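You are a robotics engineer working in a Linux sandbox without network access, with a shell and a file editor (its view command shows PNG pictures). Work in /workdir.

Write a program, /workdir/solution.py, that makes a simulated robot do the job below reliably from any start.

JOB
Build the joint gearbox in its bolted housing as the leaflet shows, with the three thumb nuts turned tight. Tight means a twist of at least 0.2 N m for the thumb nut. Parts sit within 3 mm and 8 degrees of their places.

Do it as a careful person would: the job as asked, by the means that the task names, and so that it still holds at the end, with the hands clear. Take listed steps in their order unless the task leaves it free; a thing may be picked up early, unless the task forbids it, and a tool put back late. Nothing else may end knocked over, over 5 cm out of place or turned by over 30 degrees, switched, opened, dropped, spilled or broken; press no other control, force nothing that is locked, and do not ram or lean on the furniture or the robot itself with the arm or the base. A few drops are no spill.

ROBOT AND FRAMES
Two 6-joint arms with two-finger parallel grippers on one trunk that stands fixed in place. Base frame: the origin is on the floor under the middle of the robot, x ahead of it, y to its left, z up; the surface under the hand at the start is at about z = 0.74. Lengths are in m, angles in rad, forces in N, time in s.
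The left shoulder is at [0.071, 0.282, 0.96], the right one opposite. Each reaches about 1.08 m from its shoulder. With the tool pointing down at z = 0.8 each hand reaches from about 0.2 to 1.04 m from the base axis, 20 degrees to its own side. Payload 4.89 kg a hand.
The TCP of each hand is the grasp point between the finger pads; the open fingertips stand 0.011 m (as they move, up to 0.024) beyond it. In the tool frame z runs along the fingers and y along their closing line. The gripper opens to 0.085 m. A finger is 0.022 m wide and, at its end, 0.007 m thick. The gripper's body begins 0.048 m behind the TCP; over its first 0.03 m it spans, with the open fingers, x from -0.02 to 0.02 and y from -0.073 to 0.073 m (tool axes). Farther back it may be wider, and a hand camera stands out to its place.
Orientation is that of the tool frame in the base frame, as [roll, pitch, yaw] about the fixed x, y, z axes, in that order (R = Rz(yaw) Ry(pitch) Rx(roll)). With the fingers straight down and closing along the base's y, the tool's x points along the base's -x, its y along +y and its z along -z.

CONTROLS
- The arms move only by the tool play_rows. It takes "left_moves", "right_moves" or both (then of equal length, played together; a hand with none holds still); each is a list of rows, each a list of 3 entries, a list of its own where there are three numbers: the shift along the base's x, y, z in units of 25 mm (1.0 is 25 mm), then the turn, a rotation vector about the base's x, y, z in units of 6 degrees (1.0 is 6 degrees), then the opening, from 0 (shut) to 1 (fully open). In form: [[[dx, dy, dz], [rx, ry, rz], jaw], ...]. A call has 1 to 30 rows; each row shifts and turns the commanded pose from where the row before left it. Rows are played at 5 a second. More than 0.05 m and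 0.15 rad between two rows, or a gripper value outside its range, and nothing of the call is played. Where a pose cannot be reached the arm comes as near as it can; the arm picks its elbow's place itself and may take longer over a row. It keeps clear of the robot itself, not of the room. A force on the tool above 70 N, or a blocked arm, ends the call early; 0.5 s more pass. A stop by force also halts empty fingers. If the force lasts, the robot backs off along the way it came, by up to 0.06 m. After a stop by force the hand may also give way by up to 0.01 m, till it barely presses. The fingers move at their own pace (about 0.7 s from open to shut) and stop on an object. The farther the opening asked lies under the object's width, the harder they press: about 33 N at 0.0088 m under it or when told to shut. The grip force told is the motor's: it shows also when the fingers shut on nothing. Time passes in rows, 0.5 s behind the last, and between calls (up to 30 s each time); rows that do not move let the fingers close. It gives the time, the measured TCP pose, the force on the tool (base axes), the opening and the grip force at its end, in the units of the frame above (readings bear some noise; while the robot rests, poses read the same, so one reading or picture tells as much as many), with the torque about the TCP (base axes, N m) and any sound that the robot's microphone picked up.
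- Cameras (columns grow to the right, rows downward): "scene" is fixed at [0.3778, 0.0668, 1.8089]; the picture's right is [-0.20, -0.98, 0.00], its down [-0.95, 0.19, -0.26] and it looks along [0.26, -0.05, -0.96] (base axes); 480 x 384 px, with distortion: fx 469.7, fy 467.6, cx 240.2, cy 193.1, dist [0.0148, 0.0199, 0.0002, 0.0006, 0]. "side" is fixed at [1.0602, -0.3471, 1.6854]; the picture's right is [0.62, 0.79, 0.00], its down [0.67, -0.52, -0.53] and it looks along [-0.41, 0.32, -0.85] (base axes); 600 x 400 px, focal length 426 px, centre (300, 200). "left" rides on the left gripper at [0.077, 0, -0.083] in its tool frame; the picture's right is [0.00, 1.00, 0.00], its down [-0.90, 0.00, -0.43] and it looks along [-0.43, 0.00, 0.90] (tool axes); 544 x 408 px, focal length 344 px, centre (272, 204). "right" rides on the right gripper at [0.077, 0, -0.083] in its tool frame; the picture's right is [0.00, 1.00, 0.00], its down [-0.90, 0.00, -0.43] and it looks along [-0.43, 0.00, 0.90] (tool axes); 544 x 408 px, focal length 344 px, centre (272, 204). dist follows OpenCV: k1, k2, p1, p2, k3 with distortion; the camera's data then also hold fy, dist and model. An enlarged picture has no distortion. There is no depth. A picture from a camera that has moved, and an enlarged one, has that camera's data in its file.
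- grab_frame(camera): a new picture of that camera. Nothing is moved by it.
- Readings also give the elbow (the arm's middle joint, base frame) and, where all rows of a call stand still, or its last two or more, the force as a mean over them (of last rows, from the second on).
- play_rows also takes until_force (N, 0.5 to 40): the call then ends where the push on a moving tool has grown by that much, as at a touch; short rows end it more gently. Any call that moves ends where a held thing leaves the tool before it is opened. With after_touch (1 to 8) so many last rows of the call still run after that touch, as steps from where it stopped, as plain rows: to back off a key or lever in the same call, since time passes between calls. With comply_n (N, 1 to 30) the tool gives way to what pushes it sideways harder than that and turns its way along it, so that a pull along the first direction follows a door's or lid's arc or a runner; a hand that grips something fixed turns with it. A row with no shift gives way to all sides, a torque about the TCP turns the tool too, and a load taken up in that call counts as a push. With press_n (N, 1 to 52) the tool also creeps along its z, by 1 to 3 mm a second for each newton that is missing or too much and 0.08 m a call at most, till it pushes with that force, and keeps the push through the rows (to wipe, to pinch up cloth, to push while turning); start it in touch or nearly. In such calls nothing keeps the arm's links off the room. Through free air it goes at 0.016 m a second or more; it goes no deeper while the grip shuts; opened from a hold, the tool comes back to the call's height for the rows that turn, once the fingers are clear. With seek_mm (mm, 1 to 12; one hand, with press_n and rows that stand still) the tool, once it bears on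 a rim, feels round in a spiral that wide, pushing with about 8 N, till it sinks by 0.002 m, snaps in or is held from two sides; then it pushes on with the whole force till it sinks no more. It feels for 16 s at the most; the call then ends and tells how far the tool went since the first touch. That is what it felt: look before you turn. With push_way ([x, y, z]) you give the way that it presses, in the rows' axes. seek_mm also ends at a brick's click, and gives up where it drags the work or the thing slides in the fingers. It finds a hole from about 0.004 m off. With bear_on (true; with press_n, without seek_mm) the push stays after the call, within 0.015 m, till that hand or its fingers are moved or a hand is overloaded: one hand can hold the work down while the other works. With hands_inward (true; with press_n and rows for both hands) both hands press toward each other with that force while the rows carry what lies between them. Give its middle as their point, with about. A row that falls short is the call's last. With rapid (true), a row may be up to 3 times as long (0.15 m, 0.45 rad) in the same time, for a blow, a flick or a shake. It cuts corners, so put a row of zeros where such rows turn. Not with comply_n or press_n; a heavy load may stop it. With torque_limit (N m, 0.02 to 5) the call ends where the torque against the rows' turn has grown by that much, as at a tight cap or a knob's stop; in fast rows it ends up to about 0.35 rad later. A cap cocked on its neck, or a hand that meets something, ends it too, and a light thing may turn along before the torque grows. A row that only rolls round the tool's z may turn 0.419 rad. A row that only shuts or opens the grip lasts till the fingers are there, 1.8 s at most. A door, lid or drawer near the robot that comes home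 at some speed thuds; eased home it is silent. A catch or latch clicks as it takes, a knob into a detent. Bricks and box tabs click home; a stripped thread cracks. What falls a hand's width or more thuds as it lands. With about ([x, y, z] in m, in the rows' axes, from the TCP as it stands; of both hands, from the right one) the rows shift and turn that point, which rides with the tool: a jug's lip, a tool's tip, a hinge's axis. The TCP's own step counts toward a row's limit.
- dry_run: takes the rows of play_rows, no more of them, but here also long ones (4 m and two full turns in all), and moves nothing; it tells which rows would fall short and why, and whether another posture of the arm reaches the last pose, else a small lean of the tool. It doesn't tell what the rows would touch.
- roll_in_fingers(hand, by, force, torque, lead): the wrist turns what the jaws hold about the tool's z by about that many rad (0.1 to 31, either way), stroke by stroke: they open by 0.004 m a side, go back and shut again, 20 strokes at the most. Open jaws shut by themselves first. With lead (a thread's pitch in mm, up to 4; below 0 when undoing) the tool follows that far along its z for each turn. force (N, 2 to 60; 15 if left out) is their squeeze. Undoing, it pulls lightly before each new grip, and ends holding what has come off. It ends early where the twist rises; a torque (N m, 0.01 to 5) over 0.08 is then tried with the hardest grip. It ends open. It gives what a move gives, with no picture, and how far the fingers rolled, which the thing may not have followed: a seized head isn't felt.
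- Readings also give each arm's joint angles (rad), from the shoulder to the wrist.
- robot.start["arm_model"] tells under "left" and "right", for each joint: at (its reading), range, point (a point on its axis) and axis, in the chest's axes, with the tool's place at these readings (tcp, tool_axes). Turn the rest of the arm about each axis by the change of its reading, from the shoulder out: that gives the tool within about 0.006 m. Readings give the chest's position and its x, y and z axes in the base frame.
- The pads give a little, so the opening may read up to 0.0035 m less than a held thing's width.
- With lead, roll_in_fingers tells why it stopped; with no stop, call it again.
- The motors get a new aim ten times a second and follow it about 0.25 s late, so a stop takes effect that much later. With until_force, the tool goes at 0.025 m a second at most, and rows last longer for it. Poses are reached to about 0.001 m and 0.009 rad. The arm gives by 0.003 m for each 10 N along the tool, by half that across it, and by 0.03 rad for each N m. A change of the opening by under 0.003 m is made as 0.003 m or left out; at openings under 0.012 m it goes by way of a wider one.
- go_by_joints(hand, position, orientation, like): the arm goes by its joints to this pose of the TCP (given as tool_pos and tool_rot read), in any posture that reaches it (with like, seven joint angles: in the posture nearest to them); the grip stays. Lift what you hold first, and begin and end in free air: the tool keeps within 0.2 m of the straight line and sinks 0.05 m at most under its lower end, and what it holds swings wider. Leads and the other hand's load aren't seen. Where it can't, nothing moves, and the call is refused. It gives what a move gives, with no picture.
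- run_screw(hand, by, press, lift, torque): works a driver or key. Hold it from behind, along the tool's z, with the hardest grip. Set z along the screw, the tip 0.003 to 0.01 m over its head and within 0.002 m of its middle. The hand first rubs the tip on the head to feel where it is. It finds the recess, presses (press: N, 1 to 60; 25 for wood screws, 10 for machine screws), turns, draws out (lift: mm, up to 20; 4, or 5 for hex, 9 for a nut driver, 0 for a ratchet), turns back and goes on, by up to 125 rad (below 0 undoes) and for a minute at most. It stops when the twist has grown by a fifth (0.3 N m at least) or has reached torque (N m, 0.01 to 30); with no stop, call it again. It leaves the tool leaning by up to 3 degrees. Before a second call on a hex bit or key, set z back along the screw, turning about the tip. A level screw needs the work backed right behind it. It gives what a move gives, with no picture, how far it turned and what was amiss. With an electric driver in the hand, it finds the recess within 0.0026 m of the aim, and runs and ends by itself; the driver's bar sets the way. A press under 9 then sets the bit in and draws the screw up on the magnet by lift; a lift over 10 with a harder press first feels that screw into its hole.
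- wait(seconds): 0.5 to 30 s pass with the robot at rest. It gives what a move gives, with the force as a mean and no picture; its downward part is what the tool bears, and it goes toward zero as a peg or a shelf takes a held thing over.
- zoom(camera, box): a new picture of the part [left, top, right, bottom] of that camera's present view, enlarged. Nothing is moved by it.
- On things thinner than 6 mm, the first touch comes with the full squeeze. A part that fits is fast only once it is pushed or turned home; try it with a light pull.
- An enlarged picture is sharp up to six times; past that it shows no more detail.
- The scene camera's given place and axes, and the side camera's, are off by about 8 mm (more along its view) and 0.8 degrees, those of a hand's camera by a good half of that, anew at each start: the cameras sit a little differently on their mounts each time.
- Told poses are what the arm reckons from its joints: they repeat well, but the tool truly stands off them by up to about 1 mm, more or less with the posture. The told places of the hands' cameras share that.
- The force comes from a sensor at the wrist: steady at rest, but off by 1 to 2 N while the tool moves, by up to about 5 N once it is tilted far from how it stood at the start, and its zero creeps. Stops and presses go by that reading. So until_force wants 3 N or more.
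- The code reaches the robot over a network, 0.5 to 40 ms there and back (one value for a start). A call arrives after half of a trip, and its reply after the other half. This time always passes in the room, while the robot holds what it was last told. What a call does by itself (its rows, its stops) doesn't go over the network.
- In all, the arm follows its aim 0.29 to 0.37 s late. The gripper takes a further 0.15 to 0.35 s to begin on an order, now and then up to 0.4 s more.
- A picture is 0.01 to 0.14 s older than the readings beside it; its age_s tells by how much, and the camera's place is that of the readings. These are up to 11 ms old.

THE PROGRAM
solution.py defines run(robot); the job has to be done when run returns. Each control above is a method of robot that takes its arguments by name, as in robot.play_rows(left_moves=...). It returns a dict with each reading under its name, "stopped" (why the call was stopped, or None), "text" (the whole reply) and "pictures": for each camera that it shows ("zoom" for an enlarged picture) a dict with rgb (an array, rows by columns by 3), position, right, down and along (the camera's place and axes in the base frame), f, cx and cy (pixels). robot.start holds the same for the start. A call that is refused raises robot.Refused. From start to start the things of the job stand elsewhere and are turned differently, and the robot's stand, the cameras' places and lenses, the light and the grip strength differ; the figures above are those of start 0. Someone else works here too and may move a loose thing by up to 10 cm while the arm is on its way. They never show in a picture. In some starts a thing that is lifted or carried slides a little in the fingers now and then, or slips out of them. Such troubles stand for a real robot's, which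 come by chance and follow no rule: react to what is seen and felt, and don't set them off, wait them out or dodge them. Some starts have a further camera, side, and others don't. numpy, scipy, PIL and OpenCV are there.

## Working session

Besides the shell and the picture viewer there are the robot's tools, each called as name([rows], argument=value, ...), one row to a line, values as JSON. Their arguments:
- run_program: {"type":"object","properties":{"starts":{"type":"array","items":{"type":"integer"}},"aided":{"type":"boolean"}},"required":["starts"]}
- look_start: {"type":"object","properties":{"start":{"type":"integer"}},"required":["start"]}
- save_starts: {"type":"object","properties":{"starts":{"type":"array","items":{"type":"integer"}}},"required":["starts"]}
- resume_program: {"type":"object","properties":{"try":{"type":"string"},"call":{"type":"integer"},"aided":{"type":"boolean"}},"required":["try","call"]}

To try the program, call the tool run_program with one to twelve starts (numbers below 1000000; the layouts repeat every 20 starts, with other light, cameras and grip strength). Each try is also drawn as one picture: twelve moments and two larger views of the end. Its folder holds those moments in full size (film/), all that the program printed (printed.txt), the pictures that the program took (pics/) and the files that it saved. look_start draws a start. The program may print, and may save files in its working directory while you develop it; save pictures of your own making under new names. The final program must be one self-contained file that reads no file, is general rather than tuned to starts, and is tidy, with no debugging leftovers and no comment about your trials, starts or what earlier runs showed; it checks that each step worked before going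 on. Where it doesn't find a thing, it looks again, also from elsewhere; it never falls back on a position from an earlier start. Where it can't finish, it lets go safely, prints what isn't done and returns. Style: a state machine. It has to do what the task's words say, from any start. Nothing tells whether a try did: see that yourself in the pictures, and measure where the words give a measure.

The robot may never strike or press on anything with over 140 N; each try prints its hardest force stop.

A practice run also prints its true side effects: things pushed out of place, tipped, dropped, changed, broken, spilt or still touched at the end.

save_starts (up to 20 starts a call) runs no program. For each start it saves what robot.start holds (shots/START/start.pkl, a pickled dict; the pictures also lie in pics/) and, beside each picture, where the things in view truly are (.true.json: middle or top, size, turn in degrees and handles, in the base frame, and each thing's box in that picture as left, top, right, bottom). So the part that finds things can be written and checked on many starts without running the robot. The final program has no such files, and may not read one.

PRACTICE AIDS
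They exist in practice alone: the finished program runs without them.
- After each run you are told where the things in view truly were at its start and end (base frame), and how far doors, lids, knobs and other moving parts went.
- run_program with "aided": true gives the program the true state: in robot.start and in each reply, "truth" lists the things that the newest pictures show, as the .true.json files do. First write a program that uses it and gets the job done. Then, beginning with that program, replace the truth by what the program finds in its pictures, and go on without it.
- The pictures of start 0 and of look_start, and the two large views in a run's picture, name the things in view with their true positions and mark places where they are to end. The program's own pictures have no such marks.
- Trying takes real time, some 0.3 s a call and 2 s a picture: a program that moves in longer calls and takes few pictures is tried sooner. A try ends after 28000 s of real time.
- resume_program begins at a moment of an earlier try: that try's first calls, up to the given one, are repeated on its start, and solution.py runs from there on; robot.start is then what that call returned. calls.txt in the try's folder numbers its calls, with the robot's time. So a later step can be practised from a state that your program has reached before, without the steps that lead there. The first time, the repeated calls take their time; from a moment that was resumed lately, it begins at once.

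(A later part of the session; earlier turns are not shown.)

```bash
cd /workdir && ls && wc -l src/* dev/* && cat src/10_geometry.py src/15_hand.py src/20_shapes.py
```

```text
data
dev
pics
runs
shots
solution.py
src
start0
   109 src/10_geometry.py
    47 src/15_hand.py
   142 src/20_shapes.py
   202 src/30_vision.py
   152 src/40_arm.py
    76 src/50_housing.py
   139 src/60_parts.py
   140 src/70_chart.py
   168 src/75_hunt.py
   201 src/80_plan.py
   504 src/90_job.py
    34 dev/base.py
     1 dev/build.sh
    16 dev/chk_hunt.py
    23 dev/chk_survey.py
    31 dev/collect.py
    30 dev/dims.py
    35 dev/drop.py
    11 dev/exp1.py
    12 dev/exp2.py
    25 dev/hooks.py
     2 dev/lg.sh
    11 dev/mont.py
    34 dev/resume.py
    51 dev/util.py
    53 dev/v0.py
  2249 total
"""Builds the joint gearbox: ring pins, cam, lobed disc, output flange, spacers, cover and thumb nuts.

Lengths are in m, angles in rad and poses are 4 x 4 matrices, unless a name or a comment says mm.
"""
import math
from functools import cached_property, lru_cache

import cv2
import numpy as np
from scipy import ndimage
from scipy.spatial.transform import Rotation

MM = 0.001
DEG = math.pi / 180
UP = np.array([0.0, 0.0, 1.0])


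class Trouble(Exception):
    """A step cannot be finished."""


# ---------------------------------------------------------------- geometry

def rotation(vector):
    return Rotation.from_rotvec(np.array(vector, float)).as_matrix()


def frame(position=(0, 0, 0), axes=None):
    pose = np.eye(4)
    pose[:3, 3] = position
    if axes is not None:
        pose[:3, :3] = axes
    return pose


def upright(position, yaw=0.0):
    return frame(position, rotation(UP * yaw))


def apply(pose, points):
    return np.asarray(points) @ pose[:3, :3].T + pose[:3, 3]


def inverse(pose):
    return frame(-pose[:3, :3].T @ pose[:3, 3], pose[:3, :3].T)


def shifted(pose, shift):
    return frame(pose[:3, 3] + shift, pose[:3, :3])


def nudged(pose, step):
    """The pose shifted by step[:3] and turned about its own origin by step[3:]."""
    return frame(pose[:3, 3] + step[:3], rotation(step[3:]) @ pose[:3, :3])


def swung(pose, point, turn):
    """The pose turned about a point."""
    return frame(point + rotation(turn) @ (pose[:3, 3] - point), rotation(turn) @ pose[:3, :3])


def difference(a, b):
    """The step that nudges b to a."""
    return np.r_[a[:3, 3] - b[:3, 3], Rotation.from_matrix(a[:3, :3] @ b[:3, :3].T).as_rotvec()]


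def yaw_of(pose):
    return math.atan2(pose[1, 0] - pose[0, 1], pose[0, 0] + pose[1, 1])


def lean_of(pose):
    return math.acos(np.clip(pose[2, 2], -1, 1))


def wrap(angle, period=2 * math.pi):
    return (angle + period / 2) % period - period / 2


def polar(radius, angle, z=0.0):
    return np.array([radius * math.cos(angle), radius * math.sin(angle), z])


def unit(vectors):
    return vectors / np.maximum(np.linalg.norm(vectors, axis=-1, keepdims=True), 1e-12)


def apart(a, b):
    """Distance seen from above."""
    return math.hypot(a[0] - b[0], a[1] - b[1])


def steps(reach, step):
    n = int(round(reach / step))
    return np.arange(-n, n + 1) * step


def turn_in(count):
    return np.arange(count) * 2 * math.pi / count


def grid(xs, ys=(0.0,), zs=(0.0,)):
    return np.stack(np.meshgrid(xs, ys, zs, indexing="ij"), -1).reshape(-1, 3)


def hull(pose, radius, low, high):
    """Points on a cylinder about the pose's z."""
    return apply(pose, [polar(radius, a, z) for a in turn_in(12) for z in (low, high)])


# ---------------------------------------------------------------- the hand

FULL_WIDTH = 0.085
CAMERA_LEAN = 25.52 * DEG
MOUNT = frame((0.07675, 0, -0.0831), rotation((0, -CAMERA_LEAN, 0)) @ rotation(UP * math.pi / 2))


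def tool_axes(yaw, tilt=0.0):
    """Fingers down. At yaw 0 the camera is on the robot's side; a tilt swings the fingers toward the camera."""
    return rotation(UP * yaw) @ np.diag([-1.0, 1.0, -1.0]) @ rotation((0, tilt, 0))


def tip_reach(width):
    """How far the fingertips stand beyond the TCP."""
    return math.sqrt(0.0572 ** 2 - (width / 2 - 0.0052) ** 2) - 0.0328


def finger_boxes(width):
    """Pads, their backs and the links behind them, as low and high corners in the tool's frame."""
    tip, gap, boxes = tip_reach(width), width / 2, []
    for x, y0, y1, z0, z1 in ((11, 0, 7, 38, 0), (8, 7, 13.5, 42, 6), (15, 1, 29, 62, 41), (20, 3, 45, 85, 62)):
        low, high = np.array([-x * MM, gap + y0 * MM, tip - z0 * MM]), np.array([x * MM, gap + y1 * MM, tip - z1 * MM])
        boxes += [(low, high), (np.array([low[0], -high[1], low[2]]), np.array([high[0], -low[1], high[2]]))]
    return boxes


@lru_cache(maxsize=64)
def hand_balls(width):
    """Rows of place and radius that cover the hand, in the tool's frame."""
    balls = []
    for (low, high), step in zip(finger_boxes(width), np.repeat([4, 4, 8, 10], 2) * MM):
        counts = np.ceil((high - low) / (step, step, 13 * MM)).astype(int) + 1
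        balls += [(*point, 0) for point in grid(*map(np.linspace, low, high, counts))]
    body = [(0, y, z, 21) for y in (-50, -25, 0, 25, 50) for z in (-65, -85)]
    body += [(0, 0, z, 43) for z in range(-110, -241, -26)] + [(0, 0, -250, 62)]
    body += [(-38, y, z, 18) for y in (-8, 8) for z in (-98, -114)] + [(85, 0, -100, 24), (58, 0, -112, 14)]
    return np.vstack([balls, np.array(body) * MM])


def placed(pose, balls):
    return np.c_[apply(pose, balls[:, :3]), balls[:, 3]]


def lowest(balls):
    return float((balls[:, 2] - balls[:, 3]).min())


# ---------------------------------------------------------------- shapes of the things (mm)

def circle(radius, z, centre=(0, 0), span=(0, 360), count=None):
    """An edge as rows of point and tangent."""
    count = count or int(np.clip(radius * (span[1] - span[0]) / 60, 16, 80))
    a = np.linspace(span[0], span[1], count, endpoint=False) * DEG
    c, s, zero = np.cos(a), np.sin(a), np.zeros(count)
    return np.c_[centre[0] + radius * c, centre[1] + radius * s, zero + z, -s, c, zero]


def circles(number, pitch, radius, z, first=0.0, count=None):
    return np.vstack([circle(radius, z, polar(pitch, (first + 360 * k / number) * DEG), count=count)
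                      for k in range(number)])


def line(a, b, count):
    a, b = np.array(a, float), np.array(b, float)
    return np.c_[a + (np.arange(count)[:, None] + 0.5) / count * (b - a), np.tile(unit(b - a), (count, 1))]


def polygon(corners, z, count):
    return np.vstack([line((*a, z), (*b, z), count) for a, b in zip(corners, corners[1:] + corners[:1])])


def square(half, z, count):
    return polygon([(half, half), (-half, half), (-half, -half), (half, -half)], z, count)


def dee(radius, flat, z, x=0.0):
    """A circle with a flat on its -x side."""
    end, half = 180 - math.acos(flat / radius) / DEG, math.sqrt(radius ** 2 - flat ** 2)
    return np.vstack([circle(radius, z, (x, 0), (-end, end)), line((x - flat, half, z), (x - flat, -half, z), 20)])


def cycloid(z):
    """The outline of the lobed disc: the path of the ring pins, less their radius."""
    t = np.linspace(0, 2 * math.pi, 128, endpoint=False)
    path = 48 * np.exp(1j * t) - 3 * np.exp(9j * t)
    tangent = 1j * (48 * np.exp(1j * t) - 27 * np.exp(9j * t))
    tangent /= np.abs(tangent)
    edge = path + 6.55j * tangent
    return np.c_[edge.real, edge.imag, 0 * t + z, tangent.real, tangent.imag, 0 * t]


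class Shape:
    """The edges of a thing whose origin is the middle of its foot.

    profile: (radius, height) corners of the turned body, which hides edges; rings: round edges about the axis;
    walls: (radius, from, to) of cylinders; marks: the edges that tell how the thing is turned;
    folds: how often they repeat in a turn.
    """
    CELL = 0.2 * MM

    def __init__(self, profile=None, rings=(), walls=(), marks=(), folds=0):
        scale = np.array([MM, MM, MM, 1, 1, 1])
        self.rings = np.vstack([np.zeros((0, 6))] + [circle(r, z) for r, z in rings]) * scale
        self.marks = np.vstack([np.zeros((0, 6))] + list(marks)) * scale
        self.walls = np.array(walls, float).reshape(-1, 3) * MM
        self.folds = folds
        self.span = np.linalg.norm(np.r_[self.rings, self.marks][:, :2], axis=1).max()
        self.solid = None
        if profile:
            cells = np.round(np.array(profile) * MM / self.CELL).astype(np.int32) + 1
            solid = cv2.fillPoly(np.zeros(cells.max(0)[::-1] + 2, np.uint8), [cells], 1)
            solid[:, 0] = solid[:, 1]
            self.solid = cv2.erode(solid, np.ones((3, 3), np.uint8)) > 0
            self.radius, self.height = np.max(profile, 0) * MM

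    def hides(self, points):
        rows = np.clip(np.round(points[..., 2] / self.CELL) + 1, 0, self.solid.shape[0] - 1)
        columns = np.clip(np.round(np.hypot(points[..., 0], points[..., 1]) / self.CELL) + 1,
                          0, self.solid.shape[1] - 1)
        return self.solid[rows.astype(int), columns.astype(int)]

    def edges(self, pose, view, marks=True):
        """Points and tangents of the edges that the view shows of the thing at this pose."""
        eye = apply(inverse(pose), view.eye)
        rows = [self.rings, self.marks] if marks else [self.rings]
        for radius, low, high in self.walls:
            if math.hypot(eye[0], eye[1]) > 1.5 * radius:
                for side in (-1, 1):
                    angle = math.atan2(eye[1], eye[0]) + side * math.acos(radius / math.hypot(eye[0], eye[1]))
                    count = int(np.clip((high - low) / MM, 6, 24))
                    rows.append(line(polar(radius, angle, low), polar(radius, angle, high), count))
        rows = np.vstack(rows)
        rays = rows[:, None, :3] + unit(eye - rows[:, :3])[:, None] * np.geomspace(0.6 * MM, 0.07, 36)[:, None]
        if self.solid is not None:
            rows = rows[~self.hides(rays).any(1)]
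        points, tangents = apply(pose, rows[:, :3]), rows[:, 3:] @ pose[:3, :3].T
        shown = view.shows(points)
        return points[shown], tangents[shown]


STUD_RADIUS, STUD_TOP, DECK, PLATE_HALF, PLATE_TOP = 69 * MM, 75 * MM, 32 * MM, 91 * MM, 12 * MM
RACK_HALF, RACK_TOP, RACK_FLOOR = 55 * MM, 16 * MM, 5 * MM

HOUSING = Shape(
    profile=[(0, 0), (81, 0), (81, 30.5), (0, 30.5)], rings=[(81, 31.4)], folds=1,
    marks=[circles(9, 48, 6.15, 31, count=24), circles(9, 48, 7.1, 32, count=16),
           polygon([(59, 2), (68, 2), (68, 6), (77.5, 0), (68, -6), (68, -2), (59, -2)], 32, 6)])
PLATE = Shape(marks=[square(91, 0, 30), square(91, 12, 30), circle(81, 12)])
RACK = Shape(folds=4, marks=[square(55, 16, 24)] + [circle(7, 16, (x, y), count=16)
                                                    for x in (-35, 0, 35) for y in (-35, 0, 35)])
PIN = Shape(
    profile=[(0, 0), (4.8, 0), (6, 1.2), (6, 38.6), (4.8, 39.8), (0, 39.8)],
    rings=[(4.8, 39.8), (6, 38.6), (6, 1.2), (4.8, 0)], walls=[(6, 2, 38)])
CAM = Shape(
    profile=[(0, 0), (11.9, 0), (12.5, 0.6), (12.5, 19.4), (11.9, 20), (0, 20)], folds=1,
    rings=[(11.8, 20), (12.5, 19.4), (12.5, 0.6), (11.8, 0)], walls=[(12.5, 1, 19)],
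    marks=[dee(7.1, 4.5, 20, -3), dee(6.15, 3.65, 20, -3)])
DISC = Shape(
    profile=[(12.8, 0), (38, 0), (38, 8), (17, 8), (17, 18.6), (13.8, 19), (12.8, 17.9)], folds=8,
    rings=[(17, 18.5), (13.8, 19), (12.8, 17.9)], marks=[cycloid(8.25), circles(8, 25.5, 7, 8.3, 22.5, 20)])
FLANGE = Shape(
    profile=[(0, 18), (33, 18), (33, 23.5), (16, 24), (16, 46.8), (14.8, 48), (0, 48)], folds=8,
    rings=[(14.8, 48), (16, 46.8), (32.8, 23.7), (33, 18)], walls=[(16, 25, 46)],
    marks=[circles(8, 11, 1.45, 48, count=12)])
SPACER = Shape(
    profile=[(4.2, 0), (8.5, 0), (9, 0.5), (9, 27.5), (8.5, 28), (4.2, 28), (3.3, 27.1), (3.3, 0.9)],
    rings=[(9, 27.6), (4.2, 28), (3.3, 27.1), (9, 0.4), (4.2, 0)], walls=[(9, 1, 27)])
COVER = Shape(
    profile=[(16.5, 0), (55.5, 0), (55.5, 5.7), (25, 6), (24.6, 16.8), (17.6, 17), (16.5, 15.8)], folds=3,
    rings=[(24.6, 16.7), (17.6, 17), (16.5, 15.8)],
    marks=[circles(3, 69, 3.45, 5.9, 60, 20)] + [circle(55.9, 5.6, span=(a - 42, a + 42)) for a in (0, 120, 240)]
    + [circle(10.8, 5.7, polar(69, a * DEG), (a - 70, a + 70), 20) for a in (60, 180, 300)])
NUT = Shape(
    profile=[(3.3, 0), (7, 0), (7, 5), (13.2, 5), (13.2, 15), (4.15, 15), (3.3, 14)],
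    rings=[(13.1, 14.8), (4.15, 15), (3.3, 14), (13.3, 5.3), (6.9, 0.1), (3.8, 0)], walls=[(13.3, 6, 14), (7, 0, 5)])

LEAFLET_HALF, LEAFLET_LENGTH, LEAFLET_SLOPE = 210 * MM, 297 * MM, 60 * DEG


def leaflet_line(y0, up0, y1, up1, count):
    along = np.array([math.cos(LEAFLET_SLOPE), 0, math.sin(LEAFLET_SLOPE)])
    return line(along * up0 + (0, y0, 0), along * up1 + (0, y1, 0), count)


LEAFLET = Shape(folds=1, marks=[leaflet_line(-202, up, 202, up, 40) for up in (0, 8, 92, 176, 260)]
                + [leaflet_line(y, 8, y, 260, 30) for y in (-210, -202, 0, 202, 210)]
                + [leaflet_line(y, 92, y, 260, 20) for y in (-101, 101)])
```

```bash
cd /workdir && cat src/30_vision.py src/40_arm.py
```

```text
# ---------------------------------------------------------------- seeing

def sample(image, pixels):
    shape = pixels.shape[:-1]
    flat = np.clip(pixels, -1e4, 1e4).astype(np.float32).reshape(-1, 2)
    size = len(flat)
    flat = np.resize(flat, (size // 1000 + 1, 1000, 2))
    values = cv2.remap(image, flat, None, cv2.INTER_LINEAR)
    return values.reshape(-1, *image.shape[2:])[:size].reshape(*shape, *image.shape[2:])


def camera_pose(picture):
    axes = np.c_[picture["right"], picture["down"], picture["along"]]
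    return frame(picture["position"], Rotation.from_matrix(axes).as_matrix())


class View:
    """A picture with the pose of its camera and, for a hand camera, of the fingers in front of it."""

    def __init__(self, picture, camera, tool=None, width=0.0):
        self.rgb = np.asarray(picture["rgb"], np.float32)
        self.camera, self.tool, self.width = camera, tool, width
        self.focal = np.array([picture["f"], picture.get("fy", picture["f"])])
        self.centre = np.array([picture["cx"], picture["cy"]]) - 0.5
        self.distortion = picture.get("dist")
        self.heeded, self.fields = None, {}

    @property
    def eye(self):
        return self.camera[:3, 3]

    def project(self, points):
        local = (points - self.eye) @ self.camera[:3, :3]
        flat = local[..., :2] / np.maximum(local[..., 2:], 1e-3)
        if self.distortion is not None:
            square_radius = np.minimum((flat ** 2).sum(-1, keepdims=True), 1.0)
            flat = flat * (1 + self.distortion[0] * square_radius + self.distortion[1] * square_radius ** 2)
        return flat * self.focal + self.centre

    def on_plane(self, pixel, z):
        ray = self.camera[:3, :3] @ np.r_[(np.asarray(pixel) - self.centre) / self.focal, 1.0]
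        return self.eye + ray * (z - self.eye[2]) / ray[2]

    def from_above(self, image, corner, step, size):
        """The image laid onto a level grid of cells, whose rows run along the base's x."""
        lens = np.array([[self.focal[0], 0, self.centre[0]], [0, self.focal[1], self.centre[1]], [0, 0, 1]])
        mapping = lens @ self.camera[:3, :3].T @ np.c_[(0, step, 0), (step, 0, 0), corner - self.eye]
        return cv2.warpPerspective(image, mapping, size[::-1], flags=cv2.INTER_LINEAR | cv2.WARP_INVERSE_MAP)

    def pixel_size(self, point):
        return float((point - self.eye) @ self.camera[:3, 2] / self.focal[0])

    def shows(self, points):
        pixels = self.project(points)
        shown = (pixels > 2).all(-1) & (pixels < np.array(self.rgb.shape[1::-1]) - 3).all(-1)
        if self.tool is not None:
            to_tool = inverse(self.tool)
            eye = apply(to_tool, self.eye)
            rays = apply(to_tool, points) - eye
            rays = np.where(np.abs(rays) < 1e-9, 1e-9, rays)
            for low, high in finger_boxes(self.width):
                a, b = (low - eye) / rays, (high - eye) / rays
                enter, leave = np.minimum(a, b).max(-1), np.maximum(a, b).min(-1)
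                shown &= ~((enter < leave) & (enter < 0.995) & (leave > 0))
        return shown

    def paint_out(self, mask, points):
        """Clears the mask where the picture shows the body that the points span."""
        outline = cv2.convexHull(np.clip(self.project(points), -5000, 5000).round().astype(np.int32))
        cv2.fillConvexPoly(mask, outline, 0)

    @cached_property
    def beside_fingers(self):
        mask = np.ones(self.rgb.shape[:2], np.float32)
        for low, high in finger_boxes(self.width) if self.tool is not None else ():
            self.paint_out(mask, apply(self.tool, grid(*zip(low - 2 * MM, high + 2 * MM))))
        return mask

    def colour(self, points):
        return sample(self.rgb, self.project(points))

    @cached_property
    def tone(self):
        return cv2.GaussianBlur(np.sqrt(self.rgb + 5), (0, 0), 1.0)

    @cached_property
    def gradient(self):
        """Each pixel's edge as a vector at twice its angle, so that either polarity counts alike; and the noise."""
        gx, gy = (cv2.Sobel(self.tone, cv2.CV_32F, dx, 1 - dx, scale=0.125) for dx in (1, 0))
        doubled = np.dstack([(gx * gx - gy * gy).sum(2), (2 * gx * gy).sum(2)])
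        strength = np.sqrt(np.linalg.norm(doubled, axis=2)) + 1e-6
        noise = float(np.median(strength)) + 0.01
        weight = strength ** 2 / (strength ** 2 + (5 * noise) ** 2)
        return doubled * (weight / strength ** 2)[..., None], noise

    def heed(self, mask=1.0):
        """From now on the edges within the mask count, instead of those beside the fingers."""
        self.heeded, self.fields = np.asarray(mask, np.float32), {}

    def edge_field(self, blur):
        key = round(blur * 2) / 2
        if key not in self.fields:
            field = self.gradient[0] * (self.beside_fingers if self.heeded is None else self.heeded)[..., None]
            self.fields[key] = cv2.GaussianBlur(field, (0, 0), key) * math.hypot(1, key / 2) if key else field
        return self.fields[key]


def scores(view, shape, pose, shifts, blur, marks=True):
    """How well the picture's edges agree with the shape at each shift from the pose."""
    points, tangents = shape.edges(pose, view, marks)
    if len(points) < 12:
        return np.zeros(len(shifts))
    direction = unit(view.project(points + 1e-4 * tangents) - view.project(points))
    doubled = np.c_[direction[:, 1] ** 2 - direction[:, 0] ** 2, -2 * direction[:, 0] * direction[:, 1]]
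    field = view.edge_field(blur / view.pixel_size(pose[:3, 3]))
    found = sample(field, view.project(points + shifts[:, None]))
    return (found * doubled).sum((1, 2)) / max(len(points), 60)


def search(views, shape, poses, shifts, blur, marks=True):
    """The best of all the poses at all the shifts, and its score."""
    table = np.array([sum(scores(view, shape, pose, shifts, blur, marks) for view in views) for pose in poses])
    i, j = np.unravel_index(table.argmax(), table.shape)
    return shifted(poses[i], shifts[j]), float(table[i, j])


def spins(pose, angles):
    return [pose @ upright((0, 0, 0), angle) for angle in angles]


def find_edges(view, points, tangents, reach):
    """Looks for an edge across each point. Gives the direction across, where it lies and whether there is one."""
    across = unit(np.cross(tangents, points - view.eye))
    pixel = view.pixel_size(points.mean(0))
    offsets = steps(max(reach, 1.2 * pixel) + pixel, pixel / 2)
    profile = sample(view.tone, view.project(points[:, None] + offsets[:, None] * across[:, None]))
    slope, offsets = np.linalg.norm(profile[:, 2:] - profile[:, :-2], axis=2), offsets[2:-2]
    before, here, after = slope[:, :-2], slope[:, 1:-1], slope[:, 2:]
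    merit = np.where((here >= after) & (here > before), here, 0) * np.exp(-(offsets / offsets[-1]) ** 2)
    row, best = np.arange(len(points)), merit.argmax(1)
    a, b, c = before[row, best], here[row, best], after[row, best]
    offset = offsets[best] + np.clip(0.5 * (a - c) / np.minimum(a - 2 * b + c, -1e-6), -1, 1) * pixel / 2
    found = (merit[row, best] > 0) & (b > 3 * view.gradient[1])
    return across, points + offset[:, None] * across, found


def robust_weights(residuals, scale):
    return 1 / (1 + (residuals / scale) ** 2) / scale ** 2


def refine(views, shape, pose, slack, reaches=(0.5, 0.35, 0.25), room=None):
    """Fits the pose to the edges that the pictures show within each reach (mm) in turn.

    slack is how far each of the pose's six numbers may move; what stands in the room hides edges.
    Gives the pose and the share of the shape's edges that the pictures bear out.
    """
    prior, stiffness, support = pose, np.diag(10 / np.square(slack)), 0.0
    for reach in np.array(reaches) * MM:
        rows = []
        for view in views:
            points, tangents = shape.edges(pose, view)
            shown = ~room.hides(points, view.eye) if room else np.ones(len(points), bool)
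            if shown.sum() >= 12:
                scale = np.full(shown.sum(), max(reach / 3, view.pixel_size(pose[:3, 3]) / 2))
                rows.append((points[shown], scale, *find_edges(view, points[shown], tangents[shown], reach)))
        if not rows:
            return pose, 0.0
        points, scale, across, seen, found = map(np.concatenate, zip(*rows))
        local = apply(inverse(pose), points)
        for _ in range(4):
            points = apply(pose, local)
            residuals = (across * (seen - points)).sum(1)
            jacobian = np.c_[across, np.cross(points - pose[:3, 3], across)]
            weighted = jacobian.T * (robust_weights(residuals, scale) * found)
            pull = weighted @ residuals + stiffness @ difference(prior, pose)
            pose = nudged(pose, np.linalg.solve(weighted @ jacobian + stiffness, pull))
        support = float(np.mean(found & (np.abs(residuals) < np.maximum(0.2 * MM, 1.6 * scale))))
    return pose, support


FIXED = 1e-6
ON_TABLE = np.array([0.01, 0.01, FIXED, FIXED, FIXED, 0.1])
FREE = np.array([0.01, 0.01, 0.01, 0.1, 0.1, 0.1])
SLIGHT = np.array([0.001, 0.001, 0.0003, 0.003, 0.003, 0.01])


def fit_upright(view, shape, guess, reach):
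    """Finds a thing that stands within reach of the guess, however it is turned."""
    step = max(0.6 * MM, reach / 30)
    pose, _ = search([view], shape, [guess], grid(steps(reach, step), steps(reach, step)), 0.8 * step, False)
    near = grid(steps(1.2 * step, 0.3 * step), steps(1.2 * step, 0.3 * step))
    pose, _ = search([view], shape, [pose], near, 0.3 * step, False)
    if shape.folds:
        size = np.linalg.norm(shape.marks[:, :2], axis=1).mean()
        turn = min(4 * DEG, 0.6 * MM / size)
        pose, _ = search([view], shape, spins(pose, np.arange(0, 2 * math.pi / shape.folds, turn)),
                         grid(steps(0.5 * MM, 0.5 * MM), steps(0.5 * MM, 0.5 * MM)), 0.4 * MM)
        pose, _ = search([view], shape, spins(pose, steps(turn, turn / 3)),
                         grid(steps(0.6 * MM, 0.2 * MM), steps(0.6 * MM, 0.2 * MM)), 0.15 * MM)
    return refine([view], shape, pose, ON_TABLE)


# ---------------------------------------------------------------- moving

ROW_SHIFT, ROW_TURN = 0.025, 6 * DEG
WRIST_LIMIT = 2.8
STRETCH, SIDE_OFFSET, WRIST_LINK, WRIST_RADIUS, HAND_LENGTH = 0.812, 0.1333, 0.1, 0.07, 0.242


class Arm:
    """One arm with its gripper and hand camera. Its poses are in its own reckoning of the base frame."""

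    def __init__(self, robot, name, readings):
        self.robot, self.name, self.readings = robot, name, readings
        self.side = 1 if name == "left" else -1
        self.base = np.add(robot.start["chest position"], robot.start["arm_model"][name]["point"][0])
        self.mount = MOUNT
        self.bias, self.pictures = np.zeros(3), 0
        self.housing = None
        self.aim = self.pose
        self.opening = min(self.width, FULL_WIDTH)

    @property
    def pose(self):
        axes = Rotation.from_euler("xyz", self.readings[self.name + "_tool_rot"]).as_matrix()
        return frame(self.readings[self.name + "_tool_pos"] - self.bias, axes)

    @property
    def width(self):
        return self.readings[self.name + "_width"]

    @property
    def force(self):
        return np.array(self.readings.get(self.name + "_mean force", self.readings[self.name + "_force"]))

    def call(self, control, **arguments):
        reply = getattr(self.robot, control)(**arguments)
        self.readings.update(reply)
        return reply

    def bearing(self, point):
        """The tool's yaw at which the wrist is in the middle of its range."""
        offset = math.asin(min(1.0, SIDE_OFFSET / apart(point, self.base)))
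        return math.atan2(point[1] - self.base[1], point[0] - self.base[0]) + self.side * offset

    def yaw(self, pose):
        middle = self.bearing(pose[:3, 3])
        return middle + wrap(yaw_of(pose[:3, :3] @ tool_axes(0)) - middle)

    def wrist(self, pose):
        """Where the wrist's two links lie: from the hand's end to the bend between them and on to the forearm."""
        start = pose[:3, 3] - HAND_LENGTH * pose[:3, 2]
        across = polar(1, self.bearing(start) + math.pi / 2)
        bend = start - WRIST_LINK * unit(np.cross(pose[:3, 2], across))
        return start, bend, bend + self.side * SIDE_OFFSET * across

    def stretch(self, pose):
        """How far the upper arm and the forearm have to reach for the pose."""
        return float(np.linalg.norm(self.wrist(pose)[2] - self.base))

    def twist(self, pose):
        """How far the last joint is from the middle of its range."""
        start, bend, _ = self.wrist(pose)
        x, y, _ = (bend - start) @ pose[:3, :3]
        return max(abs(math.atan2(y, x)), abs(self.yaw(pose) - self.bearing(pose[:3, 3])))

    def reaches(self, pose):
        room_to_fold = min(apart(point, self.base) for point in (pose[:3, 3], self.wrist(pose)[0])) > 0.24
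        return room_to_fold and 0.15 < self.stretch(pose) < STRETCH and self.twist(pose) < WRIST_LIMIT

    def balls(self, pose, width):
        """Rows of place and radius that cover the hand and the wrist at the pose."""
        return np.vstack([placed(pose, hand_balls(round(width, 3))), np.c_[self.wrist(pose)[1:], [WRIST_RADIUS] * 2]])

    def looking_at(self, point, distance, yaw=0.0, tilt=0.0):
        """The tool's pose that has the point in the middle of the picture, leaning outward where the reach asks it."""
        outward = polar(1, self.bearing(point) - math.pi / 2)
        for lean in np.arange(0, 1, 0.05):
            axes = rotation(outward * lean) @ tool_axes(yaw, tilt)
            pose = frame(point - axes @ (MOUNT[:3, 3] + distance * MOUNT[:3, 2]), axes)
            if self.stretch(pose) < STRETCH - 0.01:
                break
        return pose

    def between(self, start, end, stride):
        """Poses from start to end, turning the way that keeps the wrist within its range."""
        yaws = self.yaw(start), self.yaw(end)
        leans = [rotation(-UP * yaw) @ pose[:3, :3] for yaw, pose in zip(yaws, (start, end))]
        lean = Rotation.from_matrix(leans[1] @ leans[0].T).as_rotvec()
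        shift = end[:3, 3] - start[:3, 3]
        turn = math.hypot(abs(yaws[1] - yaws[0]) + abs(lean[2]), math.hypot(lean[0], lean[1]))
        count = max(1, math.ceil(max(np.linalg.norm(shift) / stride, turn / 0.14) - 1e-6))
        return [frame(start[:3, 3] + shift * t,
                      rotation(UP * (yaws[0] + (yaws[1] - yaws[0]) * t)) @ rotation(lean * t) @ leans[0])
                for t in np.arange(1, count + 1) / count]

    def play(self, poses, **options):
        """Plays one row for each pose. Gives why the arm was stopped, or None."""
        rows = []
        for pose in poses:
            step = difference(pose, self.aim)
            rows.append([(step[:3] / ROW_SHIFT).tolist(), (step[3:] / ROW_TURN).tolist(), self.opening / FULL_WIDTH])
            self.aim = pose
        for first in range(0, len(rows), 30):
            reply = self.call("play_rows", **{self.name + "_moves": rows[first:first + 30]}, **options)
            if reply["stopped"] or "out of reach" in reply["text"]:
                self.aim = self.pose
                return reply["stopped"] or "out of reach"
        return None

    def move(self, *goals, stride=0.045, rest=0, **options):
        poses, start = [], self.aim
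        for goal in goals:
            poses += self.between(start, goal, stride)
            start = goal
        return self.play(poses + [start] * rest, **options)

    def settle(self, goal, within=0.6 * MM):
        """Makes up for what the arm misses of the goal sideways."""
        for _ in range(3):
            error = difference(goal, self.pose)
            wrong = np.abs(error) > (within, within, 1.0 * MM, 0.0065, 0.0065, 0.0065)
            if not wrong.any():
                break
            self.aim = nudged(goal, -error * wrong)
            self.move(goal, rest=1)

    def set_jaws(self, opening):
        self.opening = float(np.clip(opening, 0, FULL_WIDTH))
        return self.play([self.aim])

    def view(self, picture):
        tool = camera_pose(picture) @ inverse(MOUNT)
        self.pictures += 1
        self.bias = self.bias + (self.pose[:3, 3] - tool[:3, 3]) / min(self.pictures, 6)
        return View(picture, tool @ self.mount, tool, self.width)

    def look(self):
        return self.view(self.robot.grab_frame(camera=self.name)["pictures"][self.name])

    def look_at(self, points):
        """An enlarged picture that just holds the points, as far as the camera sees them."""
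        whole = self.robot.start["pictures"][self.name]
        size = np.array(whole["rgb"].shape[1::-1])
        local = apply(inverse(self.pose @ self.mount), points)
        pixels = np.clip(local[:, :2] / local[:, 2:] * whole["f"] + (whole["cx"], whole["cy"]), 0, size)
        low, high = pixels.min(0), pixels.max(0)
        extent = size * max(1 / 6, ((high - low) / size).max())
        corner = np.clip((low + high - extent) / 2, 0, size - extent)
        box = [int(round(value)) for value in (*corner, *(corner + extent))]
        return self.view(self.robot.zoom(camera=self.name, box=box)["pictures"]["zoom"])
```

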